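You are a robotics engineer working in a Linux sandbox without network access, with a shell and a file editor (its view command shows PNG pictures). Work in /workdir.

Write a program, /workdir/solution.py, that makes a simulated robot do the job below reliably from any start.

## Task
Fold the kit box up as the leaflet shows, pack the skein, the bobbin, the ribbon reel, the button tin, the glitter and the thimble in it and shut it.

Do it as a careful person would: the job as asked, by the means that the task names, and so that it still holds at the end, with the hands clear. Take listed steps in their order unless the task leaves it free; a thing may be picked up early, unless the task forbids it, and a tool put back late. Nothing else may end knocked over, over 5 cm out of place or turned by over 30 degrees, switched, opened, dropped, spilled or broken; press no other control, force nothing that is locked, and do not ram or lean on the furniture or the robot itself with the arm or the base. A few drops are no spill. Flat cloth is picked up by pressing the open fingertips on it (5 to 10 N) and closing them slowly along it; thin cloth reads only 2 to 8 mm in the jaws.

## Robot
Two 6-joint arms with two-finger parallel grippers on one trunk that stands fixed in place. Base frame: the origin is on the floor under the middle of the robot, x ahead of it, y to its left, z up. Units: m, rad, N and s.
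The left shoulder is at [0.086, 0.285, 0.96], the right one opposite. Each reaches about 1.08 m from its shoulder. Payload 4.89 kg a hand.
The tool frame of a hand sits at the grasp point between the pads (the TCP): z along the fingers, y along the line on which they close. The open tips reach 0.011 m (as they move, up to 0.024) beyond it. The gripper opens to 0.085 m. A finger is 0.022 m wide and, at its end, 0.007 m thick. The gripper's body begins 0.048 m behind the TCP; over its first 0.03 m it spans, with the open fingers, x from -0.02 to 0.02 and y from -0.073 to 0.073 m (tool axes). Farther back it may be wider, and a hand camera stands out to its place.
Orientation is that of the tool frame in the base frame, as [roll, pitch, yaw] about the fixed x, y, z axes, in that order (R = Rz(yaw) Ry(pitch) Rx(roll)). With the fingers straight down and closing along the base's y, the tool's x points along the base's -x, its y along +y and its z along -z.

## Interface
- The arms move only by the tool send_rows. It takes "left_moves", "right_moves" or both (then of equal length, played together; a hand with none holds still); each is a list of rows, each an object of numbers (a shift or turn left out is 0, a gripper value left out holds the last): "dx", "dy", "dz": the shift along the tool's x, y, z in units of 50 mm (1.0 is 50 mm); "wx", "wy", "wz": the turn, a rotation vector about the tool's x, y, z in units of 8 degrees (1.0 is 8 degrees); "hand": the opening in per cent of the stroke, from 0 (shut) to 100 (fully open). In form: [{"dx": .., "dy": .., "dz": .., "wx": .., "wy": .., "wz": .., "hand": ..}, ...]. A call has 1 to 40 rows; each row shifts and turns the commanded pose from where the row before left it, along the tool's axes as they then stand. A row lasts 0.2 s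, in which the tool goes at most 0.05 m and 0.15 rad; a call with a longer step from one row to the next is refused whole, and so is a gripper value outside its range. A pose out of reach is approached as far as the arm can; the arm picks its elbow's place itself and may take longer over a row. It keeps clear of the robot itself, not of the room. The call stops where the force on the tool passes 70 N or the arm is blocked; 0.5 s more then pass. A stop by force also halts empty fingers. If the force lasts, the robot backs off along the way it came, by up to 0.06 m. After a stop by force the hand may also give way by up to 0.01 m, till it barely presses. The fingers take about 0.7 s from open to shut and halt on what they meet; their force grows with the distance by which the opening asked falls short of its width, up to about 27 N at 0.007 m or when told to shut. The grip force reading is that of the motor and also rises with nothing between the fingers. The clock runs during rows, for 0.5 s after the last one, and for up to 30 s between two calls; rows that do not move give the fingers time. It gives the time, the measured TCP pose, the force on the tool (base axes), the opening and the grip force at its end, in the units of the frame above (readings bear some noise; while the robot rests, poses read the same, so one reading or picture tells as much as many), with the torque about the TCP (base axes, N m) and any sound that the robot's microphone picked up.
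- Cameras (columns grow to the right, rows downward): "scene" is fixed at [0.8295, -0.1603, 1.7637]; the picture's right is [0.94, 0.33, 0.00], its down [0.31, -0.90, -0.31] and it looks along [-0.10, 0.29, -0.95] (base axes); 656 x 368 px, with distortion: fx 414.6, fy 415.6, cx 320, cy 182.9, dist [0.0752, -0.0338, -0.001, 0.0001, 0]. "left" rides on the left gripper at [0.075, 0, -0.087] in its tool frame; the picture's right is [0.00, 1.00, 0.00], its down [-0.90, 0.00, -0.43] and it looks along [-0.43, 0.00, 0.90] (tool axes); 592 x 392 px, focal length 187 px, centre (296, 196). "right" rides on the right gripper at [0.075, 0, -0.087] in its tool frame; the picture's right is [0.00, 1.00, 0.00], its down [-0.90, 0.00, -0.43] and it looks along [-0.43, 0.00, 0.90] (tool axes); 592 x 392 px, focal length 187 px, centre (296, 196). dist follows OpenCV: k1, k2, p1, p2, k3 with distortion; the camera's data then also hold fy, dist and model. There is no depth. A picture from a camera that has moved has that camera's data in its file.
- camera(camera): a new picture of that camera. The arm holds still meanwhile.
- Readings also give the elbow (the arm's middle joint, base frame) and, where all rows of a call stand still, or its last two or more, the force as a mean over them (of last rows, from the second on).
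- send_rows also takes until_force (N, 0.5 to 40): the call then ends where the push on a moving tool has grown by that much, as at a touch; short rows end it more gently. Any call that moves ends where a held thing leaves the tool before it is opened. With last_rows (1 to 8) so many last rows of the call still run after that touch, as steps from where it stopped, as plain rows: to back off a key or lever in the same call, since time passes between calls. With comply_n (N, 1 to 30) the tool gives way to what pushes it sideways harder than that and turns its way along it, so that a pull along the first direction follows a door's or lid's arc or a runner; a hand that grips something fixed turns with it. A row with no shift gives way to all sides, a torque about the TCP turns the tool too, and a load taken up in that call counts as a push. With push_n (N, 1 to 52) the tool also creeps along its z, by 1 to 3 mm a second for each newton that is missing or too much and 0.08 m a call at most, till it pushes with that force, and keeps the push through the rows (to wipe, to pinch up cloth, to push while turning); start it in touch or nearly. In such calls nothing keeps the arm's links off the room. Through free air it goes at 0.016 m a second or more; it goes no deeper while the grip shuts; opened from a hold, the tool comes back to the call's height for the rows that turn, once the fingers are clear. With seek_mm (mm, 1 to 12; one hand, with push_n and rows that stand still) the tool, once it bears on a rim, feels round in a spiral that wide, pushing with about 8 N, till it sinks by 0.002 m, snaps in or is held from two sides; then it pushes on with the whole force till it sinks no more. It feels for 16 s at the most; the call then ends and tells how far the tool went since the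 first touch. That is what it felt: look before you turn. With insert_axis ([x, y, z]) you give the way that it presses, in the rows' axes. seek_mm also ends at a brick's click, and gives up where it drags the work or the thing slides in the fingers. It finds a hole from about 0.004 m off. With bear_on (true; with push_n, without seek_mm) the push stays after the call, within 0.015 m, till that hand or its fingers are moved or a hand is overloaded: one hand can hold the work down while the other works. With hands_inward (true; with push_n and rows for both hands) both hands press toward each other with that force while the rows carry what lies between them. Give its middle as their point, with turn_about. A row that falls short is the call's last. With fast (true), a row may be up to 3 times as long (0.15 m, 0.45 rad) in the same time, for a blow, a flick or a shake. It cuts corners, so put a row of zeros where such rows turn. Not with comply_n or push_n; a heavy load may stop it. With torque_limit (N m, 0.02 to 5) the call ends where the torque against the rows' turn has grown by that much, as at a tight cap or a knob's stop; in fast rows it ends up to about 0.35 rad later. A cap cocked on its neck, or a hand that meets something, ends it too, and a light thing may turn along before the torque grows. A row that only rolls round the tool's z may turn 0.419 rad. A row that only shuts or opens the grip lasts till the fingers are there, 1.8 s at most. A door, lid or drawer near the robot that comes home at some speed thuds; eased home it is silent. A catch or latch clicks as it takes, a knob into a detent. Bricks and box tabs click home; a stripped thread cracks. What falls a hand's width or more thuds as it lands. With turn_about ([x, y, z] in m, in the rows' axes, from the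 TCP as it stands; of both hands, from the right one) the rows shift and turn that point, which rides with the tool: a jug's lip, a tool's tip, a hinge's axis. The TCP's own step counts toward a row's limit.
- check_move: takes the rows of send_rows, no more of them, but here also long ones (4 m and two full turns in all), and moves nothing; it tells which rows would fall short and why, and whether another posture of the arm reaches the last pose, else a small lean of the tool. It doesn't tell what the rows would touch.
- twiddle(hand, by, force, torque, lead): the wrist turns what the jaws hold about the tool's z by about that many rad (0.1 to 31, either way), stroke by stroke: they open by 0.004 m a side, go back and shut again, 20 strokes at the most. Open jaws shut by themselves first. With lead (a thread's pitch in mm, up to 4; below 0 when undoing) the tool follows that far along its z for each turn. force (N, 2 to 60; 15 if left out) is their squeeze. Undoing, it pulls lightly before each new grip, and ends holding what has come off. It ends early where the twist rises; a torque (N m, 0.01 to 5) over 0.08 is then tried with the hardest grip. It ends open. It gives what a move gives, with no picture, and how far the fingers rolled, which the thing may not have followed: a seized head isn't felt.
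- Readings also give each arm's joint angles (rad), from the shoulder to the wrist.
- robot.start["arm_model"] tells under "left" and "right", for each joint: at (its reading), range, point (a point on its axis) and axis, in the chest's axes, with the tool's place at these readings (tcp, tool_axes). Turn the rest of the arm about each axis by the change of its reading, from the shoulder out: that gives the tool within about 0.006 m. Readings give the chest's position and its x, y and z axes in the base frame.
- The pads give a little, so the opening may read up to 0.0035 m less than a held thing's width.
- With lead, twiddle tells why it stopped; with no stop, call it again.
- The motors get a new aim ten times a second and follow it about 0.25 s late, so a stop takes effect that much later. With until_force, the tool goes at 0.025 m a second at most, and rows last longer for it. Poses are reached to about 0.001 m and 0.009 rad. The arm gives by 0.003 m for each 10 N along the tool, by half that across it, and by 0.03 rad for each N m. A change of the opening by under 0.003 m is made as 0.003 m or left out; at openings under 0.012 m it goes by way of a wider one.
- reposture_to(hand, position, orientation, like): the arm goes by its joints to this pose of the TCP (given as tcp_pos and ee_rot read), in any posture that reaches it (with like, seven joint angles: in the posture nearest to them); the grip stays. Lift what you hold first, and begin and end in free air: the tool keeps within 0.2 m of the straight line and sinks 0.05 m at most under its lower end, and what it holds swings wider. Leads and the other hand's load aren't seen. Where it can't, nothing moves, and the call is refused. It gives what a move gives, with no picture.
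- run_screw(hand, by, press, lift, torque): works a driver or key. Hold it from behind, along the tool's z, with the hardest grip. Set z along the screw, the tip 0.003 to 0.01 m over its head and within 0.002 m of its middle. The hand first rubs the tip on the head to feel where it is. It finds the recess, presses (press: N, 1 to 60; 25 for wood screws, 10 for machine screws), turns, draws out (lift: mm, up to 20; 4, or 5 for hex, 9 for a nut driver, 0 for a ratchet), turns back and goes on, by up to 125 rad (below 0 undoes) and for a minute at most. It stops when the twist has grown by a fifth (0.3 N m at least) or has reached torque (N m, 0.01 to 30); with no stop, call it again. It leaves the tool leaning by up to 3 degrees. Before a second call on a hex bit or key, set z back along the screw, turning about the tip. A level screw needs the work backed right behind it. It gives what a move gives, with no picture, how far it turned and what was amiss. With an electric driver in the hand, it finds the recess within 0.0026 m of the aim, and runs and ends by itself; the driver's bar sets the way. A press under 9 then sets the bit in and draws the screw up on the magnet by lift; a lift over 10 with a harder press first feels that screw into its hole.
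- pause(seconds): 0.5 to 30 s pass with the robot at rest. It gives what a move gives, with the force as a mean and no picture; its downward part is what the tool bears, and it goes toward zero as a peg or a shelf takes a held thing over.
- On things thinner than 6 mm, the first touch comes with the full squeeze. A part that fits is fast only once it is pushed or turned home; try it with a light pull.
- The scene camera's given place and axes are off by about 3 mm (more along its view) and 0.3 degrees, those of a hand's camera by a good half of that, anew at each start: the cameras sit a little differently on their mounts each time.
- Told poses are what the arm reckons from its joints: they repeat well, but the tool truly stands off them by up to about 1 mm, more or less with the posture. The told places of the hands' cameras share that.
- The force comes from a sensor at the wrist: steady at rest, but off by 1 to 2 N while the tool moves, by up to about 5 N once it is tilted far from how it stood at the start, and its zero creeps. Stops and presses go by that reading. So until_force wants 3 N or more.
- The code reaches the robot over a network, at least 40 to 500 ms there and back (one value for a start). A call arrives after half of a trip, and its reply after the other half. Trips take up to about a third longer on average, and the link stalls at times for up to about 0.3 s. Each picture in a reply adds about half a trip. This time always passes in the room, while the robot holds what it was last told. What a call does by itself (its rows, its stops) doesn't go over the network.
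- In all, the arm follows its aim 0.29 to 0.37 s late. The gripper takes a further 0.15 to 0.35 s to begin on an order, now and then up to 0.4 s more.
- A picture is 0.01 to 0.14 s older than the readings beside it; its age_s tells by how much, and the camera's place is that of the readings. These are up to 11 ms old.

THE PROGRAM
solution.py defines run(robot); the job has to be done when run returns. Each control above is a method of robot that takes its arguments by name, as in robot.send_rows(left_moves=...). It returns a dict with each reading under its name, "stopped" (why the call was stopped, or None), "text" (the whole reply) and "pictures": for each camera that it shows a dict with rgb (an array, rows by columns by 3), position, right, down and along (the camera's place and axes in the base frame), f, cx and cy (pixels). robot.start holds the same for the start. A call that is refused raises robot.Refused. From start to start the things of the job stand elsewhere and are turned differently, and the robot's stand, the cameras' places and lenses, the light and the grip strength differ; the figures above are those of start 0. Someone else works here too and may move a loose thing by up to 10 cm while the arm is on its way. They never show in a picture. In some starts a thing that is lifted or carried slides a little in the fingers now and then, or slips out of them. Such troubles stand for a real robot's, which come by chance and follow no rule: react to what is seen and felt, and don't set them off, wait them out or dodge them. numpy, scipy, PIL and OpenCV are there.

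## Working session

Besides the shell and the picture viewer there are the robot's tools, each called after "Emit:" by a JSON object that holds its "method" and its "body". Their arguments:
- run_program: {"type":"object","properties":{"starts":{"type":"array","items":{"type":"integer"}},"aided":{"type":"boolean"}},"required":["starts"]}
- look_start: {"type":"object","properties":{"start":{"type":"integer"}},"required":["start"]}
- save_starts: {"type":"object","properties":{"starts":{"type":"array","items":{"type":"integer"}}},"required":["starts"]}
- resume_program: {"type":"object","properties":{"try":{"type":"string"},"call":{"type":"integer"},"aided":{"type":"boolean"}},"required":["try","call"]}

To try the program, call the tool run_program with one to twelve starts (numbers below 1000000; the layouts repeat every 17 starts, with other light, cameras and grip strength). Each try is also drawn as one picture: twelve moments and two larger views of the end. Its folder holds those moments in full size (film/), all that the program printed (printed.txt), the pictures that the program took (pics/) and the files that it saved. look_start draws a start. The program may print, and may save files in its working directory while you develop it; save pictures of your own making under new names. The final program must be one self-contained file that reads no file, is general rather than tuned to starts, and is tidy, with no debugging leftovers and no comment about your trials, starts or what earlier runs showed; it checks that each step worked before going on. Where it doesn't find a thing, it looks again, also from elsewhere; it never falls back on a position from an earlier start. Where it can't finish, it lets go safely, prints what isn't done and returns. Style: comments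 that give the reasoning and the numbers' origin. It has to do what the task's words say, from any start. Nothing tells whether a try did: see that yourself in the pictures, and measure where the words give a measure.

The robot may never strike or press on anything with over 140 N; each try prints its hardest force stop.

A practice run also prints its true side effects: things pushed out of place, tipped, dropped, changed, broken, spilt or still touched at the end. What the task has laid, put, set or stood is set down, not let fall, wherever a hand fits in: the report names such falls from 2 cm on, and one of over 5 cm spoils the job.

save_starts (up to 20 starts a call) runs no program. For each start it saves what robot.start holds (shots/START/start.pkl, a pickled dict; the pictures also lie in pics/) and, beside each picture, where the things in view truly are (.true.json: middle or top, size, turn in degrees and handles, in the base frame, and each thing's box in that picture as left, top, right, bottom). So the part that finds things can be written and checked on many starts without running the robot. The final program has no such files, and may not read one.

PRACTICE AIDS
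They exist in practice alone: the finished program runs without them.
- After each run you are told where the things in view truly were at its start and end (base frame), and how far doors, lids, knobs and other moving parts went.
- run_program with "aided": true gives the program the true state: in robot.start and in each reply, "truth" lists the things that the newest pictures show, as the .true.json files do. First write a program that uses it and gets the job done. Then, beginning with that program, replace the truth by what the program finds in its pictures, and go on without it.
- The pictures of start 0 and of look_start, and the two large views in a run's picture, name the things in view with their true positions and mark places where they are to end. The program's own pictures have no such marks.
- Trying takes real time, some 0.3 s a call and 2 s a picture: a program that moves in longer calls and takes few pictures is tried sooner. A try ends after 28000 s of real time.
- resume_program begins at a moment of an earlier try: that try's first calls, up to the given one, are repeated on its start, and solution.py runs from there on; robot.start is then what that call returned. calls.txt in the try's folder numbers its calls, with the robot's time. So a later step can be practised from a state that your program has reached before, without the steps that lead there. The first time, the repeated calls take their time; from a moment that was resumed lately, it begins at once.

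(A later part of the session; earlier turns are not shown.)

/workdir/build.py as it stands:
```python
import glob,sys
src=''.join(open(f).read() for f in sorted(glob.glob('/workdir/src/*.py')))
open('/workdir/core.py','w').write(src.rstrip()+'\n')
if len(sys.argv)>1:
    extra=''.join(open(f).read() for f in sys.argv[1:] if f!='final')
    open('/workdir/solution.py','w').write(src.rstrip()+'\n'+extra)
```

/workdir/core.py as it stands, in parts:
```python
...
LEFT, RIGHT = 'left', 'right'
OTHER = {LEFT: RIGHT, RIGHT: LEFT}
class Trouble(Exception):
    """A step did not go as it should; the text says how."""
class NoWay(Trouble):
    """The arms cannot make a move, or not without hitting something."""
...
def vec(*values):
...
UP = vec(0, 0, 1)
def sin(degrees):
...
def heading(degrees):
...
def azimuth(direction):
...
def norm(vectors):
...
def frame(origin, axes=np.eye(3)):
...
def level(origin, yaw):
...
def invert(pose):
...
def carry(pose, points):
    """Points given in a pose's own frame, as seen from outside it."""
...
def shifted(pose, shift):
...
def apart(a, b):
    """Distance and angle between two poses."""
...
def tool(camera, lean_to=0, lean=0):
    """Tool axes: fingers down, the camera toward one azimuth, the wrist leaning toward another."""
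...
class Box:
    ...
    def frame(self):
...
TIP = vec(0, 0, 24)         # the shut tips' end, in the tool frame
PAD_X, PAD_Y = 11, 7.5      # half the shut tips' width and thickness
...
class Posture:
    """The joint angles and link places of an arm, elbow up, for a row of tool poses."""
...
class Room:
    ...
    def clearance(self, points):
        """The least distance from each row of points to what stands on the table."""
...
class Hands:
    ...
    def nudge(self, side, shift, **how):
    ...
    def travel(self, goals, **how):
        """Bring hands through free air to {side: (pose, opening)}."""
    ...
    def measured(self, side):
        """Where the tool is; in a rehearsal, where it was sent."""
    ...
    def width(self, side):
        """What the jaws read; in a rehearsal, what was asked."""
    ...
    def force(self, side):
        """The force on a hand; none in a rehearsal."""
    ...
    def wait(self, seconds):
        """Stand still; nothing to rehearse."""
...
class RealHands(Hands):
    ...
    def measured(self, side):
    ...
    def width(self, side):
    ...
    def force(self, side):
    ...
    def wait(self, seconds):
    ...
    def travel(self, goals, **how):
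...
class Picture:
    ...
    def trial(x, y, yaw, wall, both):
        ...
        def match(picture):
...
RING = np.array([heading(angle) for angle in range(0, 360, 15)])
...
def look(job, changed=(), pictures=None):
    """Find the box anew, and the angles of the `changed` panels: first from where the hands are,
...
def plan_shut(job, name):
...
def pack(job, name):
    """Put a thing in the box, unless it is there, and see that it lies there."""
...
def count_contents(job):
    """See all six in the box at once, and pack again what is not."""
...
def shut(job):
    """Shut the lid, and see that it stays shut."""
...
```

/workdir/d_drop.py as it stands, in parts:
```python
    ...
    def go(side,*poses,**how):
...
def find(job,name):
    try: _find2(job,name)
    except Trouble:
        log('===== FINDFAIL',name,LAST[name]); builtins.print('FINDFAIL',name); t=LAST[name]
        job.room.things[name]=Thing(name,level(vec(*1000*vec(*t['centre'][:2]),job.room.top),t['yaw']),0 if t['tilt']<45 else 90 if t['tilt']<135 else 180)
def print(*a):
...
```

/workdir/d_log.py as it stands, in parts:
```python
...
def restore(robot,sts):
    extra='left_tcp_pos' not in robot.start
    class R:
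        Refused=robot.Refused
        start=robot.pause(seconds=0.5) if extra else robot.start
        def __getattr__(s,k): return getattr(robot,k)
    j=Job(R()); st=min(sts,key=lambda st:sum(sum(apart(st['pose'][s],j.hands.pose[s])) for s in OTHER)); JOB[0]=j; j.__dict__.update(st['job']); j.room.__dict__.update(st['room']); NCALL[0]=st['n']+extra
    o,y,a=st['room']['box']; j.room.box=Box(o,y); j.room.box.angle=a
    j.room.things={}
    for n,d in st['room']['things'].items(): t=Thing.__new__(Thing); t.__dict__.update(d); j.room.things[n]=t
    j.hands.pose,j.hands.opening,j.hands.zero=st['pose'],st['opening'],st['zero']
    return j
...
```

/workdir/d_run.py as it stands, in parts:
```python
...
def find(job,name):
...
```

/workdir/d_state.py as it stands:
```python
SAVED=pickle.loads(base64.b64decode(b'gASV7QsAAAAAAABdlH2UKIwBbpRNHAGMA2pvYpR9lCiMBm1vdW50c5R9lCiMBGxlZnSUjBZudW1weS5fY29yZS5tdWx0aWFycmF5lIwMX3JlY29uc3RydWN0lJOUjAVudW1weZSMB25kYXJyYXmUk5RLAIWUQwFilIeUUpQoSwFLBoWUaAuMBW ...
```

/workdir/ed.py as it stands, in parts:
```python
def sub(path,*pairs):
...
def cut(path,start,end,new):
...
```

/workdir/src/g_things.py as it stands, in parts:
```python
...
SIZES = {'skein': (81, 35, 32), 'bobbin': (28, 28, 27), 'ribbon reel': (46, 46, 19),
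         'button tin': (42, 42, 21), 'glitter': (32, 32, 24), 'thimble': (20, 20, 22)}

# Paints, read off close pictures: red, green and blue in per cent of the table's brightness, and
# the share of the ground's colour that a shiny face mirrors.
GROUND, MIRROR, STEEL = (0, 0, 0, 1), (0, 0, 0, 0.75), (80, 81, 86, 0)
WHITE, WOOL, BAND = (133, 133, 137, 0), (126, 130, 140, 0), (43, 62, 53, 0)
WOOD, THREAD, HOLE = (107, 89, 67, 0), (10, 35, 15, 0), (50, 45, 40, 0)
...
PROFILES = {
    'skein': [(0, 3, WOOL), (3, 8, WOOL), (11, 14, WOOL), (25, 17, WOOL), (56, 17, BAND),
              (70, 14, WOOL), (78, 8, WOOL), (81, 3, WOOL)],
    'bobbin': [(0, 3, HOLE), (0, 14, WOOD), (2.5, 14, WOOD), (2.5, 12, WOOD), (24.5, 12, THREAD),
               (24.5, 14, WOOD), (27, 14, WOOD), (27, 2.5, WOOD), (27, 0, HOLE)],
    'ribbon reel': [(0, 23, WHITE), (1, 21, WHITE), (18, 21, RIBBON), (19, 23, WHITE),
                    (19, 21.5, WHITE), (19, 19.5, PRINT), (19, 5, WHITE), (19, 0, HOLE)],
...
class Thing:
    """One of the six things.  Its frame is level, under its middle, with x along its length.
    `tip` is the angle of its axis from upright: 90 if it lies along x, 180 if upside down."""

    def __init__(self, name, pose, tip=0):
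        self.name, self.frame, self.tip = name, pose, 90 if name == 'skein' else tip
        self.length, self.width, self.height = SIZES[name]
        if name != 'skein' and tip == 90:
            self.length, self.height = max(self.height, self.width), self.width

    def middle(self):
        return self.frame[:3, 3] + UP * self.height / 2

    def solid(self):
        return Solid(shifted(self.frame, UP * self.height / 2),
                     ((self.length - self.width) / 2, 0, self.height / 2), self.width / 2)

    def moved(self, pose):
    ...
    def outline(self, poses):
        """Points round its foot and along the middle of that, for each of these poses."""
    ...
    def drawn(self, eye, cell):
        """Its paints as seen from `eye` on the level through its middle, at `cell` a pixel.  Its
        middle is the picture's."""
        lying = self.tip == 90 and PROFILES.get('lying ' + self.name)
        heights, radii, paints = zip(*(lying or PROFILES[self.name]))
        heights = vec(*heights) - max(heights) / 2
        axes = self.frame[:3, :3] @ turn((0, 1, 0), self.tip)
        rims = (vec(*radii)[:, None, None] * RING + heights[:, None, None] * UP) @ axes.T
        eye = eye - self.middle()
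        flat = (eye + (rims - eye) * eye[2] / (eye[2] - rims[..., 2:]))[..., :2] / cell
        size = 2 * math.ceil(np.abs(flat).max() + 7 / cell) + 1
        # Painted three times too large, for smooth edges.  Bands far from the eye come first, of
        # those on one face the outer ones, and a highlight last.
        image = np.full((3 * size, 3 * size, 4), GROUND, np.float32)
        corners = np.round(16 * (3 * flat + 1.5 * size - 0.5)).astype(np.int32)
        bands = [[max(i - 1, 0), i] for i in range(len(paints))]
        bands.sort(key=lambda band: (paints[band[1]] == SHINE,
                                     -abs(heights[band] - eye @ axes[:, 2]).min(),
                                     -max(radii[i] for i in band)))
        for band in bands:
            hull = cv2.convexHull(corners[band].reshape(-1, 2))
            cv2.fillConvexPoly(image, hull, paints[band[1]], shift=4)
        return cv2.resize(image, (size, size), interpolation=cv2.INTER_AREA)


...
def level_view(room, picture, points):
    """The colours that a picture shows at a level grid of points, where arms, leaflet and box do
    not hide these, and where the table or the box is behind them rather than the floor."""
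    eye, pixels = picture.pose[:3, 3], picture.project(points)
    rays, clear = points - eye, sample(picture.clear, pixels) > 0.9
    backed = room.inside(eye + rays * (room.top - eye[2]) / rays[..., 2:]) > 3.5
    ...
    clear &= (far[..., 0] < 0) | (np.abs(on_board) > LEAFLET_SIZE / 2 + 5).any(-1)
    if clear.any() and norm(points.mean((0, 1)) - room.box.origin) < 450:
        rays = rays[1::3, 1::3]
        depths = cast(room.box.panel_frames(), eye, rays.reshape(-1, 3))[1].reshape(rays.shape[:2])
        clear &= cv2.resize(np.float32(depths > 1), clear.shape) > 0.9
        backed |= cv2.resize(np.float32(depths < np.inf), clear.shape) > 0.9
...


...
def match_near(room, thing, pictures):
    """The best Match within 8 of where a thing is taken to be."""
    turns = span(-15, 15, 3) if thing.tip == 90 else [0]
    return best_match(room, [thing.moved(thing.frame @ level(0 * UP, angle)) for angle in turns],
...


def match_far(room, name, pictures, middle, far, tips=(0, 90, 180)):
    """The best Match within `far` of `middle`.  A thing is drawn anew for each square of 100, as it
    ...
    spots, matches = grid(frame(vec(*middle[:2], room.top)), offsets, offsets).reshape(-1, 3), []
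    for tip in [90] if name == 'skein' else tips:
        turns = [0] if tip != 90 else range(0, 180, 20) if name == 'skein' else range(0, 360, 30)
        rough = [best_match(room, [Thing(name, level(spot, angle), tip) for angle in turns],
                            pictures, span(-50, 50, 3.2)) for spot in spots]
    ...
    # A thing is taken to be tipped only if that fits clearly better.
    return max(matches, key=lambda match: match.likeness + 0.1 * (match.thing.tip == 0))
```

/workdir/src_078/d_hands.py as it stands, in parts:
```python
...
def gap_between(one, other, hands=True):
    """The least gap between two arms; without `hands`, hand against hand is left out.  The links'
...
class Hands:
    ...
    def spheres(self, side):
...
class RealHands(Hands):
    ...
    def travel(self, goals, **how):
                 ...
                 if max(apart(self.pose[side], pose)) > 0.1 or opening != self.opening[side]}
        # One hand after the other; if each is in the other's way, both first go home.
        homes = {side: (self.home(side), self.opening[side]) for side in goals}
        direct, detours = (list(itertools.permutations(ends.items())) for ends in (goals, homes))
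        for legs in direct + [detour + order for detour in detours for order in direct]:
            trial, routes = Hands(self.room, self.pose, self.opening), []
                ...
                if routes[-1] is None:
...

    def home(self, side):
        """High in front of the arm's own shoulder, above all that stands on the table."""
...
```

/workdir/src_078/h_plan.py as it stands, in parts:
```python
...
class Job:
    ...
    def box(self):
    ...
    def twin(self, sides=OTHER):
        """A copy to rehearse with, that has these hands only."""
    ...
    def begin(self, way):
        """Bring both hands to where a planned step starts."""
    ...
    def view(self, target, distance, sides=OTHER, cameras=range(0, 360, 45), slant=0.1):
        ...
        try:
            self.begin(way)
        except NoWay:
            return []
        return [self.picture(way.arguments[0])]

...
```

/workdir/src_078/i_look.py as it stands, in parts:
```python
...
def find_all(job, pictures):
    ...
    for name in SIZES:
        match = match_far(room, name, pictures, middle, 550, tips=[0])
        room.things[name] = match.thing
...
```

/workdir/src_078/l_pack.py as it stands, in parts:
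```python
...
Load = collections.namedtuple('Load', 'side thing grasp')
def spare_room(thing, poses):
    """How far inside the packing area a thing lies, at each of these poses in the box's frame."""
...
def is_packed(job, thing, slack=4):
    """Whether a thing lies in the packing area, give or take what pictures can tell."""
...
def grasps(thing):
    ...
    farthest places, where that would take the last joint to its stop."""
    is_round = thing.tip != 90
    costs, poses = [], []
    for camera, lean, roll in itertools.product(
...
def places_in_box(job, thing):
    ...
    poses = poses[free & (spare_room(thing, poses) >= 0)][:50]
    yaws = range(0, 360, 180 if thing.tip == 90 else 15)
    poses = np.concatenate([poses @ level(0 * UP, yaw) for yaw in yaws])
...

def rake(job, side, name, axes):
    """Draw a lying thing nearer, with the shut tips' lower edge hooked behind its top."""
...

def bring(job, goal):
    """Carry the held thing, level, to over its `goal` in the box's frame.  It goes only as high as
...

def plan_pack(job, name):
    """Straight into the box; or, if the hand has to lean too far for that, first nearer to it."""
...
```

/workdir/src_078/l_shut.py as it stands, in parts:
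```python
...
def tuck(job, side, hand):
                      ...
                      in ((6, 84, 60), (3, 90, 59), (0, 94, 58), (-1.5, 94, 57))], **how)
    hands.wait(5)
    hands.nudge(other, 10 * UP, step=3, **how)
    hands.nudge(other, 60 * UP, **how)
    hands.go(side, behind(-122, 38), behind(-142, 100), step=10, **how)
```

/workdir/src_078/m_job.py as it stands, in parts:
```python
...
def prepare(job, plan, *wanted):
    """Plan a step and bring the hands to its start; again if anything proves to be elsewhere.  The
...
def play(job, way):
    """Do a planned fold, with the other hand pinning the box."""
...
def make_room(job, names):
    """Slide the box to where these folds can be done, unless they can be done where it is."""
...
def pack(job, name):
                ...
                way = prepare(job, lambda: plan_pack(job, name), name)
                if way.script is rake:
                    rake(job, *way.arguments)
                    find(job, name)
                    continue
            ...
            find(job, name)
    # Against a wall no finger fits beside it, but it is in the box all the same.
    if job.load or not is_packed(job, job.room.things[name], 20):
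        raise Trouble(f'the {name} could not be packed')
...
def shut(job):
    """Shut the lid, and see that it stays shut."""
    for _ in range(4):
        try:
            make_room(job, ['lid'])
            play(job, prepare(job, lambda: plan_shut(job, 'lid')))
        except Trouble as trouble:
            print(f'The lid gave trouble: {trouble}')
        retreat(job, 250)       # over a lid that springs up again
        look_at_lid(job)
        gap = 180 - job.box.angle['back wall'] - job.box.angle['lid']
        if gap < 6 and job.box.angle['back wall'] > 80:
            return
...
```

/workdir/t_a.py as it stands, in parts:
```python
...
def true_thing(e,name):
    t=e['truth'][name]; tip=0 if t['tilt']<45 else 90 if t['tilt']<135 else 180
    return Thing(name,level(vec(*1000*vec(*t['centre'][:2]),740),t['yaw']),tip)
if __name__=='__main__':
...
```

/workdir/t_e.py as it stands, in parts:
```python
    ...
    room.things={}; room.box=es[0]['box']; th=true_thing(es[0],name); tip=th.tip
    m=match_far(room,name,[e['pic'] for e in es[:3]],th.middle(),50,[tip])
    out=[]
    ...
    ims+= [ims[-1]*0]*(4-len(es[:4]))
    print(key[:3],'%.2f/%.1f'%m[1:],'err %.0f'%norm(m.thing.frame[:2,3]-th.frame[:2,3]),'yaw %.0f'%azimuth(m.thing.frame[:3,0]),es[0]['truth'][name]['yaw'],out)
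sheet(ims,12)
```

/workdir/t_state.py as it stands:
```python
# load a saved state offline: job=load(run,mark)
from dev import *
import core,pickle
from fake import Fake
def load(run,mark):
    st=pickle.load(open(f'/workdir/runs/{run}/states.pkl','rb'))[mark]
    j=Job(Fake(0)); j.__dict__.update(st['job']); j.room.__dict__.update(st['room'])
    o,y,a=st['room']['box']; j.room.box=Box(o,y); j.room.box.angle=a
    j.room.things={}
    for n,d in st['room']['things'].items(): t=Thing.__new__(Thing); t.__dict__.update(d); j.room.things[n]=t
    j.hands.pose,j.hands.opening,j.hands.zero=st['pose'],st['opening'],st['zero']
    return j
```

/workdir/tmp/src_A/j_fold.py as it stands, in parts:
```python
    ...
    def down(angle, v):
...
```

```bash
cd /workdir; cat > e.py <<'EOF'
from ed import *
g='src/g_things.py'
sub(g,"""         'button tin': (42, 42, 21), 'glitter': (32, 32, 24), 'thimble': (20, 20, 22)}
""","""         'button tin': (42, 42, 21), 'glitter': (32, 32, 24), 'thimble': (20, 20, 22)}
# The angle of its axis from upright, at first and then as it may land after a slip: on its side,
# upside down or, being long enough, leaning on a wall.
TIPS = {name: (90, 45) if name == 'skein' else (0, 90, 180) for name in SIZES}
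""",
"(0, 0, 0, 0.75), (80, 81, 86, 0)","(0, 0, 0, 0.75), (80, 83, 90, 0)",
"WHITE, WOOL, BAND = (133, 133, 137, 0), (126, 130, 140, 0), (43, 62, 53, 0)","WHITE, COOL, BAND = (133, 133, 137, 0), (124, 129, 140, 0), (43, 62, 53, 0)",
"""    'skein': [(0, 3, WOOL), (3, 8, WOOL), (11, 14, WOOL), (25, 17, WOOL), (56, 17, BAND),
              (70, 14, WOOL), (78, 8, WOOL), (81, 3, WOOL)],""","""    'skein': [(0, 3, COOL), (3, 8, COOL), (11, 14, COOL), (25, 17, COOL), (56, 17, BAND),
              (70, 14, COOL), (78, 8, COOL), (81, 3, COOL)],""",
"'ribbon reel': [(0, 23, WHITE), (1, 21, WHITE), (18","'ribbon reel': [(0, 23, COOL), (1, 21, COOL), (18",
'''    """One of the six things.  Its frame is level, under its middle, with x along its length.
    `tip` is the angle of its axis from upright: 90 if it lies along x, 180 if upside down."""

    def __init__(self, name, pose, tip=0):
        self.name, self.frame, self.tip = name, pose, 90 if name == 'skein' else tip
        self.length, self.width, self.height = SIZES[name]
        if name != 'skein' and tip == 90:
''','''    """One of the six things.  Its frame is level and under its middle; its axis tips toward x."""

    def __init__(self, name, pose, tip):
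        self.name, self.frame, self.tip, self.lies = name, pose, tip, 0 < tip < 180
        self.length, self.width, self.height = SIZES[name]
        if tip == 45:
            self.length = self.height = self.width + (self.length - self.width) * sin(tip)
        elif self.lies and name != 'skein':
''',
"lying = self.tip == 90 and PROFILES","lying = self.lies and PROFILES",
"""    if clear.any() and norm(points.mean((0, 1)) - room.box.origin) < 450:
        rays = rays[1::3, 1::3]
""","""    if clear.any() and norm(points.mean((0, 1)) - room.box.origin) < 450:
        skip = round(3 / norm(points[0, 1] - points[0, 0]))     # a ray for every 3 will do
        rays = rays[skip // 2::skip, skip // 2::skip]
""",
"if thing.tip == 90 else [0]","if thing.lies else [0]",
"def match_far(room, name, pictures, middle, far, tips=(0, 90, 180)):","def match_far(room, name, pictures, middle, far, tipped=True):",
"""    for tip in [90] if name == 'skein' else tips:
        turns = [0] if tip != 90 else range(0, 180, 20) if name == 'skein' else range(0, 360, 30)
""","""    for tip in TIPS[name] if tipped else TIPS[name][:1]:
        # The flat skein is the same from both ends.
        turns = range(0, 180, 20) if tip == 90 and name == 'skein' else range(0, 360, 30)
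        turns = turns if tip % 180 else [0]
""",
"0.1 * (match.thing.tip == 0))","0.1 * (match.thing.tip == TIPS[name][0]))")
sub('src/i_look.py',"tips=[0])","tipped=False)")
sub('src/h_plan.py',"""            self.begin(way)
        except NoWay:
            return []
""","""            self.begin(way)
        except Trouble:
            return []
""")
p='src/l_pack.py'
sub(p,"is_round = thing.tip != 90\n    costs, poses = [], []","is_round, costs, poses = not thing.lies, [], []","180 if thing.tip == 90 else 15","180 if thing.lies else 15")
cut(p,"def rake(","def bring(",'''def slide(job, side, name, pose, dip, pull):
    """Slide a thing that the jaws cannot get round.  The shut tips come down to `pose`, or till
    they touch it, and then go on by `dip` and by `pull`."""
    hands, thing = job.hands, job.room.things[name]
    hands.travel({side: (shifted(pose, 60 * UP + pull), 0)})
    job.load = Load(side, job.room.things.pop(name), invert(thing.frame) @ pose)
    hands.go(side, shifted(pose, 20 * UP), touch='things')
    hands.go(side, pose, step=4, touch='things', until_force=3)
    dipped = shifted(hands.pose[side], dip)
    hands.go(side, dipped, shifted(dipped, pull), step=4, touch='things')
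    hands.nudge(side, 60 * UP, touch='things')
    job.load, job.room.things[name] = None, thing.moved(shifted(thing.frame, pull))


''')
cut(p,"def plan_pack(",None,'''def plan_slide(job, name):
    """The cheapest Way to slide a thing to where it has more room, or else nearer; or None."""
    without, variants = job.twin(), []
    thing = without.room.things.pop(name)
    # Pressed with 4 N, it follows the pads, and the loose box stays where it is.
    pulls = np.array([24 * heading(angle) for angle in range(0, 360, 15)])
    gaps = [without.room.clearance(thing.outline(np.array(
        [shifted(thing.frame, share * pull) for pull in pulls])) + 5 * UP) for share in (0.5, 1)]
    pull = pulls[(np.minimum(*gaps) + 0.2 * gaps[1]).argmax()]
    if gaps[1].min() < 10:
        for side, camera, lean, off in itertools.product(OTHER, range(0, 360, 30), (0, 15), (0, 5)):
            axes = tool(camera, azimuth(pull), lean)
            top = thing.middle() + (thing.height / 2 - 3) * UP + off * pull / 24
            variants.append((lean / 10 + off / 5,
                             (side, name, frame(top - axes @ TIP, axes), -1.5 * UP, pull)))
    # Lying across the arm at the end of its reach, it would need one finger under the table.  It
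    # would also roll out from under the tips, so their lower edge is hooked behind its top.
    for side, back, camera, lean in itertools.product(
            OTHER if thing.lies and gaps[1].max() > 50 else (), range(110, 251, 5), (90, -90),
            (44, 51, 58)):
        axes, behind = tool(back + camera, back, lean), UP - heading(back)
        edge = TIP - vec(0, PAD_Y, 0) * np.sign(axes[2, 1])
        pose = frame(thing.middle() + 0.3 * thing.width * behind - axes @ edge, axes)
        variants.append((lean / 20, (side, name, pose, -7 * behind, 43 * heading(back))))
    return job.plan(slide, variants, job.parking)


def plan_pack(job, name):
    """Straight into the box; or, if the hand has to lean too far for that, first nearer to it."""
    if job.load:
        thing, plan = job.load.thing, functools.partial(plan_deliver, job)
    else:
        thing, plan = job.room.things[name], functools.partial(plan_fetch, job, name)
    direct = plan(places_in_box)
    if direct and (direct.cost < 6 or norm(thing.frame[:3, 3] - job.box.origin) < 280):
        return direct
    way = plan(places_on_table) or direct or (None if job.load else plan_slide(job, name))
    if way is None:
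        raise NoWay('the arms have no way to do it')
    return way


''')
sub('src/m_job.py',"""                if way.script is rake:
                    rake(job, *way.arguments)
""","""                if way.script is slide:
                    slide(job, *way.arguments)
""",
"""    # Against a wall no finger fits beside it, but it is in the box all the same.
""","""    # If it cannot be got away from a wall, it is in the box all the same.
""",
"""    for _ in range(4):
        try:
            make_room(job, ['lid'])
            play(job, prepare(job, lambda: plan_shut(job, 'lid')))
        except Trouble as trouble:
            print(f'The lid gave trouble: {trouble}')
""","""    for _ in range(4):
        went_home = True
        try:
            make_room(job, ['lid'])
            play(job, prepare(job, lambda: plan_shut(job, 'lid')))
        except Trouble as trouble:
            print(f'The lid gave trouble: {trouble}')
            went_home = False
""","        if gap < 6 and job.box","        if went_home and gap < 6 and job.box")
sub('src/l_shut.py',"""    hands.wait(5)
""","""    hands.wait(5)
    held_up = hands.force(other)[2] > 6     # a lid that is home hardly bears on the fingers
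""","""    hands.go(side, behind(-122, 38), behind(-142, 100), step=10, **how)
""","""    hands.go(side, behind(-122, 38), behind(-142, 100), step=10, **how)
    if held_up:
        raise Trouble('something holds it up')
""")
sub('t_a.py',"    return Thing(name,level","    if name=='skein': tip=90\n    return Thing(name,level")
sub('t_e.py',"th.middle(),50,[tip])","th.middle(),50)","'yaw %.0f'%azimuth","'tip',m.thing.tip,'yaw %.0f'%azimuth")
sub('d_log.py',"t.__dict__.update(d); j.room.things[n]=t","t.__dict__.update(d); t.lies=0<t.tip<180; j.room.things[n]=t")
sub('t_state.py',"t.__dict__.update(d); j.room.things[n]=t","t.__dict__.update(d); t.lies=0<t.tip<180; j.room.things[n]=t")
sub('d_drop.py',"0 if t['tilt']<45 else","90 if name=='skein' else 0 if t['tilt']<45 else")
EOF
python e.py; awk 'length>100' src/*.py; python build.py; export OMP_NUM_THREADS=1 OPENBLAS_NUM_THREADS=1; time python t_e.py | cut -c1-150
for f in runs/07[0-8]_start*/log.txt; do sed -n '/count the contents/,$p' $f | grep -B1 -A0 "^[0-9]* t[0-9]* *\( [lr]\[.*\)\?$" | grep -o " [lr]\[[^]]*\] F\[[^]]*\]" | tr '\n' ' '; done; echo
```

```text
('078_start62', 'skein', 5) 0.67/2.4 err 1 tip 45 yaw 54 53.0 ['0.68/1.0', '0.68/1.0', '0.41/0.8', '0.81/1.0']
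('078_start62', 'skein', 4) 0.21/1.1 err 7 tip 90 yaw 54 50.0 ['0.08/0.5', '0.08/0.5', '0.11/0.5', '0.08/0.8']
('078_start62', 'skein', 4) 0.44/1.0 err 1 tip 45 yaw 51 52.0 ['0.04/0.3', '0.44/0.8', '0.07/0.3', '0.19/0.6']
('078_start63', 'bobbin', 9) 0.81/3.0 err 1 tip 90 yaw 60 -32.0 ['0.79/1.0', '0.84/1.0', '0.80/1.0', '0.69/1.0']
('078_start63', 'bobbin', 9) 0.76/3.0 err 2 tip 90 yaw -90 178.0 ['0.74/1.0', '0.78/1.0', '0.80/1.0', '0.77/1.0']
('078_start63', 'button tin', 18) 0.43/3.0 err 1 tip 180 yaw 0 53.0 ['0.83/1.0', '0.26/1.0', '0.43/1.0', '0.78/1.0']
('078_start64', 'ribbon reel', 18) 0.73/3.0 err 1 tip 180 yaw 0 99.0 ['0.72/1.0', '0.73/1.0', '0.74/1.0', '0.69/1.0']
('078_start64', 'ribbon reel', 18) 0.87/2.0 err 3 tip 180 yaw 0 134.0 ['0.89/1.0', '0.88/1.0', '0.10/0.4', '0.70/1.0']
('078_start64', 'ribbon reel', 18) 0.84/3.0 err 1 tip 180 yaw 0 137.0 ['0.87/1.0', '0.88/1.0', '0.88/1.0', '0.89/1.0']
('078_start64', 'thimble', 9) 0.55/3.0 err 2 tip 90 yaw -132 117.0 ['0.71/1.0', '0.76/1.0', '0.60/1.0', '0.64/1.0']
('078_start65', 'glitter', 9) 0.61/3.0 err 1 tip 90 yaw -6 -100.0 ['0.63/1.0', '0.58/1.0', '0.62/1.0', '0.38/1.0']
('078_start65', 'thimble', 9) 0.62/3.0 err 2 tip 90 yaw 18 -71.0 ['0.63/1.0', '0.66/1.0', '0.69/1.0', '0.58/1.0']
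('078_start65', 'thimble', 9) 0.76/3.0 err 3 tip 90 yaw 54 -34.0 ['0.79/1.0', '0.81/1.0', '0.80/1.0']
('078_start66', 'ribbon reel', 9) 0.65/3.0 err 1 tip 90 yaw 123 -147.0 ['0.67/1.0', '0.68/1.0', '0.69/1.0', '0.66/1.0']
('078_start66', 'button tin', 9) 0.38/3.0 err 7 tip 90 yaw -96 43.0 ['0.49/1.0', '0.37/1.0', '0.48/1.0', '0.49/1.0']
('078_start66', 'button tin', 9) 0.54/3.0 err 2 tip 90 yaw -177 88.0 ['0.63/1.0', '0.62/1.0', '0.64/1.0', '0.66/1.0']
('078_start66', 'glitter', 9) 0.45/2.3 err 3 tip 90 yaw 171 89.0 ['0.43/1.0', '0.34/1.0', '0.45/1.0', '0.38/1.0']
('078_start68', 'glitter', 9) 0.52/3.0 err 53 tip 0 yaw 0 87.0 ['0.55/1.0', '0.49/1.0', '0.53/1.0', '0.44/1.0']
('078_start69', 'thimble', 9) 0.68/3.0 err 5 tip 90 yaw 153 -79.0 ['0.75/1.0', '0.74/1.0', '0.74/1.0', '0.75/1.0']
('074_start52', 'button tin', 9) 0.58/2.3 err 2 tip 90 yaw -174 -84.0 ['0.64/1.0', '0.39/1.0', '0.61/1.0', '0.63/1.0']
 l[79.9 29.  61.3] F[-2. -1. 17.]  l[80.6 29.3 61.3] F[-0. -0. 17.]  l[80.3 28.8 61.5] F[-4. -0. 20.]  l[81.  29.1 61.5] F[-2.  1. 20.]  l[81.7 28.3 60.6] F[-3.  1. 20.]  l[82.9 28.3 60.8] F[-1.  1. 20.]  l[77.4 27.9 61.2] F[-2. -0. 17.]  l[77.9 28.  61.2] F[-0. -1. 17.]  l[74.9 30.2 58.7] F[-3.  1. 18.]  l[75.8 30.  58.8] F[-0.  0. 18.]  l[80.3 28.9 61.1] F[-1. -0. 21.]  l[81.  28.9 61.1] F[-0.  0. 20.]  l[-95.  -24.9  30.6] F[-3. -1.  1.]  l[75.8 30.1 59.1] F[-3.  1. 19.]  l[76.5 30.  59.1] F[-1.  0. 18.]  l[-95.1 -24.8  31. ] F[-3. -2.  0.]  l[-97.3 -25.8  30.7] F[-3. -1.  0.]  l[78.8 28.4 61.2] F[-3.  1. 18.]  l[79.4 28.3 61.2] F[-2.  0. 18.]  l[-96.7 -26.4  29.5] F[-3. -0.  0.]  l[79.8 28.4 61.6] F[-3. -2. 17.]  l[80.3 28.7 61.7] F[-2. -1. 17.]  l[64.8 24.5 55.1] F[-0. -1.  9.]  l[80.1 28.8 61.1] F[-1. -1. 19.]  l[80.2 28.9 61.1] F[-2. -1. 20.]  l[62.7 25.3 52.8] F[-2.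  1. 10.]  l[79.8 28.  61.5] F[-3.  0. 18.]  l[79.5 27.8 61.8] F[-2.  1. 19.]  r[-12.1 -81.1 247.2] F[ -5. -10.  -3.]  l[-20.4 -43.7 210.8] F[ 4. 11.  2.]  r[-12.2 -81.1 247.2] F[ -4. -10.  -3.]  l[-21.1 -43.1 211. ] F[ -6. -14.  -2.]  l[119.4  97.9 324.1] F[ -6. -15.  -2.]  l[76.8 30.6 58.4] F[-3.  2. 18.]  l[77.3 30.5 58.4] F[-2.  1. 17.]  l[63.8 24.1 54.5] F[-3. -1. 10.]  l[-95.2 -26.4  30.5] F[-3. -0. -0.]  l[81.1 27.9 61.6] F[-3. -1. 17.]  l[81.6 28.1 61.6] F[-2. -0. 17.] 
real	0m40.548s
user	0m37.750s
sys	0m2.430s
```

```bash
cd /workdir; grep -l "l\[64.8 24.5 55.1\]\|l\[62.7 25.3 52.8\]" runs/07*/log.txt; for s in 64 69 66; do grep "locate" runs/078_start$s/log.txt | tail -1 | sed 's/.*|//'; done; f=$(grep -l "r\[-12.1 -81.1 247.2\]" runs/07*/log.txt); echo $f; grep -B16 -A8 "r\[-12.1 -81.1 247.2\]" $f | grep -v near | cut -c1-190
```

```text
runs/078_start66/log.txt
 rs=90 ls=90 fw=90 wt=93 iw=87 bw=88 lid=93 rw=92 lw=90
 rs=90 ls=90 fw=89 wt=92 iw=87 bw=88 lid=92 rw=90 lw=91
 true@[-0.9 -0.5] 0.5 tilt0 ls=89 fw=89 wt=86 iw=94 lid=54 flap=35 rw=84 lw=84
runs/078_start66/log.txt
1877 t5333 L[ 48.8  25.5 183.7] F[ 0.  1. -0.] w58.5 r[ 12.5 -53.1 178.3] F[ 5.  2. 50.] w0.0  
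    off l [-0.6  0.3 -1. ] [-0.2 -0.1 -0.1]
1878 t5334 R[ 16.5 -53.6 179.5] F[1. 1. 4.] w6.8 g2 STOP stopped in row 4 (right hand): the force on the tool passed its limit at 82 ['stopped in row 4 (right hand): the force on the tool pa
PRINT The lid gave trouble: stopped in row 4 (right hand): the force on the tool passed its limit at 82 N (the readings are from after the stop)
1879 t5337 L[ 41.2  25.2 250.4] F[ 0. -0. -1.] w58.5  
1880 t5339 R[ 13.6 -82.4 246.5] F[-1.  1. -1.] w0.0  
    TRUE skein [596. 280. 759.] inbox [40.3 33.  19.4] yaw -43.0 tilt 180
    TRUE bobbin [618. 319. 756.] inbox [84.4 40.5 16.4] yaw 9.0 tilt 0
    TRUE ribbon reel [662. 271. 766.] inbox [ 74.8 -23.9  26.4] yaw -88.0 tilt 90
    TRUE button tin [615. 206. 764.] inbox [ -5.3 -28.3  24.4] yaw 167.0 tilt 90
    TRUE glitter [714. 278. 759.] inbox [112.9 -60.   19.4] yaw 148.0 tilt 90
    TRUE thimble [555. 246. 754.] inbox [-12.   43.5  14.4] yaw 130.0 tilt 0
1881   pic left true@[40.9 -1.2] 7.0 tilt0 rs=89 rbe=92 ls=89 wt=86 lid=55 flap=35 rw=84 lw=84
1882   pic right true@[40.9 -1.2] 7.0 tilt0 rs=89 rbe=92 ls=89 wt=86 lid=55 flap=35 rw=84 lw=84
1883   pic scene true@[40.9 -1.2] 7.0 tilt0 rs=89 rbe=92 ls=89 wt=86 lid=55 flap=35 rw=84 lw=84
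    begin 2.9 look_from ['left', ''] least 15 
1884 t5343 L[-20.6 -43.8 210.8] F[ 4. 11.  2.] w85.0 r[-12.1 -81.1 247.2] F[ -5. -10.  -3.] w0.0  
1885 t5344 l[-20.4 -43.7 210.8] F[ 4. 11.  2.] w85.0 r[-12.2 -81.1 247.2] F[ -4. -10.  -3.] w0.0  
1886 t5345 L[-19.7 -42.8 211.9] F[ 5. 14.  2.] w85.0 r[-12.6 -82.4 247.1] F[ -5. -14.  -3.] w0.0  
    off l [-0.5  1.2  1.4] [-0.8 -0.6  0.1]
1887 t5348 l[-21.1 -43.1 211. ] F[ -6. -14.  -2.] w85.0 R[-285.4 -188.3  314.2] F[-0.  1.  0.] w0.0  
    off r [ 0.1  0.3 -1.8] [-0.1  0.2  0.2]
1888   pic left true@[20.1  1.2] 3.5 tilt0 rs=89 rbe=92 wt=86 bw=53 lid=55 flap=35 rw=84 lw=84
    begin 3.1 look_from ['right', ''] least 15 
1889 t5350 L[119.6  98.1 324.3] F[ -6. -15.  -2.] w85.0  
```

```bash
cd /workdir; cat > e.py <<'EOF'
from ed import *
sub('src/d_hands.py',"""        # One hand after the other; if each is in the other's way, both first go home.
        homes = {side: (self.home(side), self.opening[side]) for side in goals}
        direct, detours = (list(itertools.permutations(ends.items())) for ends in (goals, homes))
""","""        # One hand after the other, first the one whose goal is clear of where the other is now.
        # If each is in the other's way, both first go home.
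        gaps = {side: gap_between(Posture(side, pose).spheres(opening), self.spheres(OTHER[side]))
                for side, (pose, opening) in goals.items()}
        order = sorted(goals, key=lambda side: -min(gaps[side][0], 25))
        direct = list(itertools.permutations((side, goals[side]) for side in order))
        detours = itertools.permutations((side, (self.home(side), self.opening[side]))
                                         for side in order)
""","[detour + order for detour in detours for order in direct]","[detour + rest for detour in detours for rest in direct]")
EOF
python e.py; cat emb.py; for s in 64 69; do grep "=====\|PRINT\|found" runs/078_start$s/log.txt | sed -n '/fold the back wall/,$p' | uniq | grep -B2 -A1 "no way" | head -4; grep "===== pack" runs/078_start$s/log.txt | tr '\n' ';'; echo; done; sed -n 598,612p runs/078_start62/log.txt | cut -c1-120
```

```text
# emb.py MARK RUN... -> d_state.py with the pickled states
import sys,pickle,base64,glob
sts=[pickle.load(open(f'/workdir/runs/{r}/states.pkl','rb'))[sys.argv[1]] for r in sys.argv[2:]]
open('/workdir/d_state.py','w').write('\nSAVED=pickle.loads(base64.b64decode(%r))\n'%base64.b64encode(pickle.dumps(sts)))
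print([(r,st['n']) for r,st in zip(sys.argv[2:],sts)])
PRINT The glitter gave trouble: dropped
    found glitter [ 665.7 -122.5] tip 0 yaw 0 inbox [ 56.2 -37.7]  err 1
PRINT The glitter gave trouble: the arms have no way to do it
    found glitter [ 666.7 -119.5] tip 0 yaw 0 inbox [ 56.7 -34.5]  err 3
===== pack the skein call 285;===== pack the bobbin call 317;===== pack the ribbon reel call 363;===== pack the button tin call 395;===== pack the glitter call 427;===== pack the thimble call 446;
PRINT The thimble gave trouble: dropped
    found thimble [548.3 301.1] tip 90 yaw 153 inbox [-47.   72.8]  err 5
PRINT The thimble gave trouble: the arms have no way to do it
    found thimble [546.3 303.1] tip 90 yaw 153 inbox [-49.1  74.8]  err 2
===== pack the skein call 300;===== pack the bobbin call 336;===== pack the ribbon reel call 370;===== pack the button tin call 437;===== pack the glitter call 455;===== pack the thimble call 485;
338 t742 L[195.5 157.9   3.9] F[-0.  0.  0.] w22.9 g12  
339   pic left true@[0.3 0.7] 0.3 tilt0 rs=90 rfe=90 ls=90 lfe=90 lbe=92 fw=89 wt=90 iw=89
340   pic right true@[0.3 0.7] 0.3 tilt0 rs=90 rfe=90 ls=90 lfe=90 lbe=92 fw=89 wt=90 iw=89
    locate 2 0.7 ['121/124'] est@[646.3 302.4 739.6] -29.3 rs=90 rfe=90 rbe=92 ls=90 lfe=90 lbe=92 fw=90 wt=90 iw=90 bw=
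    begin 0.3 deliver ['left', ''] least 75 
341 t746 L[45.4 56.3 77.5] F[ 0.  0. -1.] w46.8  
===== dropped skein tilt 10
PRINT The skein gave trouble: dropped
342 t748   
343 t748 L[45.3 56.2 77.7] F[ 0.  0. -1.] w46.8  
344 t749 L[45.5 56.2 78.7] F[ 0.  0. -1.] w46.8  
    begin 0.1 look_from ['left', ''] least 85 
345 t751 L[ 46.4  56.1 155.7] F[-0. -0. -1.] w84.8  
    off l [ 0.5 -0.8  0.7] [-0.1 -0.1  0. ]
    TRUE skein [725. 326. 777.] inbox [57.1 59.1 37.4] yaw 53.0 tilt 52
```

```bash
cd /workdir; python - <<'EOF'
import pickle,base64
L=[('078_start67','pack the glitter'),('078_start69','pack the thimble'),('078_start64','pack the glitter'),('078_start62','fold the back wall')]
sts=[pickle.load(open(f'runs/{r}/states.pkl','rb'))[m] for r,m in L]
open('d_state.py','w').write('\nSAVED=pickle.loads(base64.b64decode(%r))\n'%base64.b64encode(pickle.dumps(sts)))
print([s['n'] for s in sts])
EOF
cat > t_i.py <<'EOF'
from t_state import *
for r,m,n in [('078_start67','pack the glitter','glitter'),('078_start69','pack the thimble','thimble'),('078_start64','pack the glitter','glitter'),('078_start66','pack the glitter','glitter')]:
    j=load(r,m); t0=time.time()
    try:
        w=plan_pack(j,n); B=invert(j.box.frame); print(r,w.script.__name__,'%.1f'%w.cost,carry(B,j.room.things[n].middle()),w.arguments[-1]@j.box.frame[:3,:3] if w.script is slide else '',w.trial.least,'%.0fs'%(time.time()-t0))
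    except NoWay as x: print(r,x)
j=load('074_start51','fold the back wall'); j.room.things['skein']=Thing('skein',level(vec(1085,447,740),100),90)
EOF
cat > d_x.py <<'EOF'

exec(open('/dev/null').read())
@guarded
def run(robot):
    job=restore(robot,SAVED); h=job.hands
    if max(apart(h.pose[LEFT],h.measured(LEFT)))>5:
        for s in OTHER: h.pose[s]=h.measured(s); h.opening[s]=h.width(s)
        job.room.things['skein']=Thing('skein',level(vec(715,320,740),60),90); look(job); find(job,'skein'); pack(job,'skein'); return
    for name in SIZES: pack(job,name)
    count_contents(job); shut(job)
EOF
sed -i '/exec(open/d' d_x.py; python build.py d_log.py d_run.py d_state.py d_x.py;  export OMP_NUM_THREADS=1 OPENBLAS_NUM_THREADS=1; python t_i.py
```

```text
[431, 485, 427, 330]
078_start67 slide 0.4 [60.43 16.06 12.  ] [-1.37 23.96  0.  ] 20.90468313998963 0s
078_start69 slide 1.2 [-48.05  74.8   10.  ] [  0.97 -23.98   0.  ] 28.532455976888457 0s
078_start64 slide 1.5 [ 56.7  -34.54  12.  ] [ -8.34 -22.5    0.  ] 20.436039658683868 0s
078_start66 slide 1.7 [ 65.48 -57.31  16.  ] [-20.26 -12.86   0.  ] 21.25272998189655 1s
```

```bash
cd /workdir; cat > e.py <<'EOF'
from ed import *
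p='src/l_pack.py'
cut(p,"    # Pressed with 4 N","    # Lying across the arm",'''    pulls = np.array([far * heading(angle) for far in (0, 8, 16, 24) for angle in range(0, 360, 15)])
    poses = np.array([shifted(thing.frame, pull) for pull in pulls])
    gaps = without.room.clearance(poses[:, None, :3, 3] + 5 * UP).reshape(4, -1) - thing.width / 2
    merits = np.where(np.minimum.accumulate(gaps) > -8, gaps, -np.inf).ravel()  # not through a wall
    if is_packed(job, thing, 30):
        merits += 2 * np.minimum(spare_room(thing, invert(job.box.frame) @ poses), 2)
    pull, hemmed_in = pulls[24 + merits[24:].argmax()], gaps[0, 0] < 35
    # Pressed by 1.5, which is 4 N, it follows the pads and the loose box stays where it is.
    for side, camera, lean, off in itertools.product(
            OTHER if hemmed_in else (), range(0, 360, 30), (0, 15), (0, 5)):
        axes = tool(camera, azimuth(pull), lean)
        top = thing.middle() + (thing.height / 2 - 3) * UP + off * pull / norm(pull)
        variants.append((lean / 10 + off / 5,
                         (side, name, frame(top - axes @ TIP, axes), -1.5 * UP, pull)))
''')
sub(p,"""            OTHER if thing.lies and gaps[1].max() > 50 else (), range(110, 251, 5), (90, -90),
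""","""            OTHER if thing.lies and not hemmed_in else (), range(110, 251, 5), (90, -90),
""","""    pulls = np.array([far * heading(angle) for far in (0, 8, 16, 24) for angle in range(0, 360, 15)])
""","""    pulls = np.vstack([far * RING for far in (0, 8, 16, 24)])
""","pulls[24 + merits[24:].argmax()]","pulls[len(RING) + merits[len(RING):].argmax()]",
"""    pull, hemmed_in = pulls[len(RING) + merits[len(RING):].argmax()], gaps[0, 0] < 35
""","""    pull, hemmed_in = pulls[len(RING) + merits[len(RING):].argmax()], gaps[0, 0] < 35
""")
EOF
python e.py; awk 'length>100' src/*.py; python build.py d_log.py d_run.py d_state.py d_x.py;  export OMP_NUM_THREADS=1 OPENBLAS_NUM_THREADS=1; python t_i.py; cat t_reach.py | head -20
```

```text
078_start67 slide 1.5 [60.43 16.06 12.  ] [-13.38  -8.78   0.  ] 15.61434715972348 0s
078_start69 slide 1.2 [-48.05  74.8   10.  ] [ -3.51 -15.61   0.  ] 26.430279856898537 0s
078_start64 slide 1.5 [ 56.7  -34.54  12.  ] [ -8.34 -22.5    0.  ] 20.436039658683868 0s
078_start66 slide 1.6 [ 65.48 -57.31  16.  ] [-15.27  -4.78   0.  ] 22.39199931953226 0s
from t_state import *
import sys
j=load('074_start51','fold the back wall'); j.hands.live=False
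j.room.table[0,3]+=100
def ok(name,x,y,yaw,tip=0):
    j.room.things={name:Thing(name,level(vec(x,y,740),yaw),tip)}
    try: return plan_pack(j,name)
    except NoWay: return None
for name,yaw,tip in [('skein',0,90),('skein',30,90),('skein',60,90),('skein',90,90),('bobbin',0,0),('thimble',0,0),('ribbon reel',0,0),('thimble',90,90),('bobbin',90,90)]:
    out=[]
    for x in range(1085,1200,5):
        w=ok(name,x,300,yaw,tip)
        if not w: break
        out.append(w.script.__name__[0]+'%.0f'%w.cost)
    print(name,yaw,tip,'fails at',x,out,flush=True)
print(j.room.table[:3,3],azimuth(j.room.table[:3,0]),TABLE_SIZE)
```

Emit:
{"method": "resume_program", "body": {"try": "078_start67", "call": 431, "aided": true}}

```text
start 67: the program ran to its end; ended at 961 s after 78 calls; force stops 0; side effects: kit bobbin was dropped, not set down; kit glitter was dropped, not set down; bobbin was let fall 7 cm into its place; glitter was let fall 8 cm into its place; picture: runs/079_start67/film.png
truly, at the start (base frame, m): kit box middle [0.617, 0.22, 0.741], turned 117.0 degrees; skein middle [0.99, 0.381, 0.756], turned 103.0 degrees; kit box inside top [0.615, 0.219, 0.743], turned 117.0 degrees; bobbin middle [0.831, 0.401, 0.753], turned 69.0 degrees; ribbon reel middle [1.043, 0.114, 0.749], turned 134.0 degrees; button tin middle [0.893, 0.241, 0.75], turned -65.0 degrees; glitter middle [0.905, 0.427, 0.752], turned -152.0 degrees; thimble middle [0.836, 0.118, 0.751], turned -77.0 degrees; kit box left back ear middle [0.571, 0.065, 0.741], turned to 0.0 degrees (shut 90.0, open 0.0); kit box left lid wing middle [0.468, 0.023, 0.741], turned to 0.0 degrees (shut 90.0, open 0.0); kit box left side middle [0.671, 0.116, 0.741], turned to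 0.0 degrees (shut 90.0, open 0.0); leaflet middle [0.645, 0.545, 0.873], turned -1.0 degrees; kit box back wall middle [0.517, 0.168, 0.741], turned to -0.0 degrees (shut 90.0, open 0.0); kit box lid middle [0.422, 0.119, 0.741], turned to -0.0 degrees (shut 90.0, open 0.0); kit box left front ear middle [0.77, 0.168, 0.741], turned to -0.0 degrees (shut 90.0, open 0.0); kit box right side middle [0.563, 0.324, 0.741], turned to 0.0 degrees (shut 90.0, open 0.0)
truly, at the end (base frame, m): kit box inside top [0.63, 0.226, 0.743], turned 118.0 degrees; kit box wall top middle [0.705, 0.266, 0.792], turned to 91.8 degrees (shut 90.0, open 0.0); kit box lid middle [0.625, 0.223, 0.792], turned to 92.7 degrees (shut 90.0, open 0.0); kit box inner wall middle [0.702, 0.264, 0.767], turned to 87.4 degrees (shut 90.0, open 0.0); kit box front wall middle [0.708, 0.267, 0.767], turned to 89.4 degrees (shut 90.0, open 0.0); kit box right lid wing middle [0.588, 0.302, 0.772], turned to 90.2 degrees (shut 90.0, open 0.0); kit box right side middle [0.589, 0.307, 0.767], turned to 89.9 degrees (shut 90.0, open 0.0); kit box left lid wing middle [0.669, 0.148, 0.772], turned to 91.4 degrees (shut 90.0, open 0.0); kit box left side middle [0.674, 0.146, 0.767], turned to 89.9 degrees (shut 90.0, open 0.0); kit box back wall middle [0.554, 0.186, 0.767], turned to 87.6 degrees (shut 90.0, open 0.0); leaflet middle [0.645, 0.545, 0.873], turned -1.0 degrees
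truly, parts that move: kit box left back ear turns from 90 (shut) to 0 (open) degrees: 0 at the start, -75.1 to 158.3 on the way, 89.9 at the end; kit box left lid wing turns from 90 (shut) to 0 (open) degrees: 0 at the start, 0 to 157.6 on the way, 91.4 at the end; kit box left side turns from 90 (shut) to 0 (open) degrees: 0 at the start, 0 to 159.9 on the way, 89.9 at the end; kit box back wall turns from 90 (shut) to 0 (open) degrees: -0 at the start, -0.1 to 90.5 on the way, 87.6 at the end; kit box lid turns from 90 (shut) to 0 (open) degrees: -0 at the start, -0.6 to 92.7 on the way, 92.7 at the end; kit box left front ear turns from 90 (shut) to 0 (open) degrees: -0 at the start, -75.2 to 162.7 on the way, 89.6 at the end; kit box right side turns from 90 (shut) to 0 (open) degrees: 0 at the start, 0 to 159.1 on the way, 89.9 at the end; kit box right front ear turns from 90 (shut) to 0 (open) degrees: -0 at the start, -72.5 to 159.6 on the way, 89.6 at the end
```

Emit:
{"method": "resume_program", "body": {"try": "078_start62", "call": 344, "aided": true}}

```text
start 62: the program ran to its end; ended at 1789 s after 382 calls; force stops 0; side effects: skein was let fall 5 cm into its place; picture: runs/080_start62/film.png
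truly, at the start (base frame, m): kit box middle [0.549, 0.365, 0.741], turned 101.0 degrees; skein middle [0.895, 0.345, 0.756], turned 115.0 degrees; kit box inside top [0.548, 0.364, 0.743], turned 101.0 degrees; bobbin middle [0.79, 0.295, 0.753], turned -52.0 degrees; ribbon reel middle [0.892, 0.237, 0.749], turned -12.0 degrees; button tin middle [0.799, 0.21, 0.75], turned -106.0 degrees; glitter middle [0.895, 0.527, 0.752], turned 159.0 degrees; thimble middle [0.915, 0.421, 0.751], turned -44.0 degrees; leaflet middle [0.618, 0.68, 0.873], turned 0.0 degrees; kit box right side middle [0.526, 0.48, 0.741], turned to 0.0 degrees (shut 90.0, open 0.0); kit box right front ear middle [0.637, 0.502, 0.741], turned to -0.0 degrees (shut 90.0, open 0.0); kit box right back ear middle [0.417, 0.457, 0.741], turned to 0.0 degrees (shut 90.0, open 0.0); kit box front wall middle [0.66, 0.387, 0.741], turned to -0.0 degrees (shut 90.0, open 0.0); kit box back wall middle [0.439, 0.343, 0.741], turned to -0.0 degrees (shut 90.0, open 0.0); kit box right lid wing middle [0.31, 0.426, 0.741], turned to 0.0 degrees (shut 90.0, open 0.0); kit box wall top middle [0.688, 0.393, 0.741], turned to -0.0 degrees (shut 90.0, open 0.0)
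truly, at the end (base frame, m): kit box middle [0.647, 0.302, 0.741], turned 61.0 degrees; skein middle [0.726, 0.325, 0.776], turned 52.0 degrees; kit box inside top [0.645, 0.303, 0.743], turned 61.0 degrees; bobbin middle [0.79, 0.295, 0.753], turned -52.0 degrees; ribbon reel middle [0.892, 0.237, 0.749], turned -12.0 degrees; button tin middle [0.799, 0.21, 0.75], turned -106.0 degrees; glitter middle [0.895, 0.527, 0.752], turned 159.0 degrees; thimble middle [0.915, 0.421, 0.751], turned -44.0 degrees; kit box wall top middle [0.72, 0.261, 0.793], turned to 90.2 degrees (shut 90.0, open 0.0); kit box inner wall middle [0.716, 0.263, 0.767], turned to 88.9 degrees (shut 90.0, open 0.0); kit box front wall middle [0.722, 0.259, 0.767], turned to 89.4 degrees (shut 90.0, open 0.0); kit box right side middle [0.691, 0.382, 0.767], turned to 89.6 degrees (shut 90.0, open 0.0); kit box right back ear middle [0.606, 0.397, 0.767], turned to 91.7 degrees (shut 90.0, open 0.0); kit box left side middle [0.602, 0.222, 0.767], turned to 89.8 degrees (shut 90.0, open 0.0); kit box left back ear middle [0.544, 0.287, 0.767], turned to 92.1 degrees (shut 90.0, open 0.0); kit box back wall middle [0.553, 0.354, 0.756], turned to 35.0 degrees (shut 90.0, open 0.0)
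truly, parts that move: kit box right side turns from 90 (shut) to 0 (open) degrees: 0 at the start, 0 to 160.4 on the way, 89.6 at the end; kit box right front ear turns from 90 (shut) to 0 (open) degrees: -0 at the start, -76.7 to 162.1 on the way, 89.6 at the end; kit box right back ear turns from 90 (shut) to 0 (open) degrees: 0 at the start, -76.7 to 161.1 on the way, 91.7 at the end; kit box front wall turns from 90 (shut) to 0 (open) degrees: -0 at the start, -0 to 90.6 on the way, 89.4 at the end; kit box back wall turns from 90 (shut) to 0 (open) degrees: -0 at the start, -0.1 to 87.5 on the way, 35 at the end; kit box right lid wing turns from 90 (shut) to 0 (open) degrees: 0 at the start, 0 to 158.3 on the way, 90.5 at the end; kit box wall top turns from 90 (shut) to 0 (open) degrees: -0 at the start, -0 to 96.4 on the way, 90.2 at the end; kit box left back ear turns from 90 (shut) to 0 (open) degrees: 0 at the start, -68.2 to 161.6 on the way, 92.1 at the end
```

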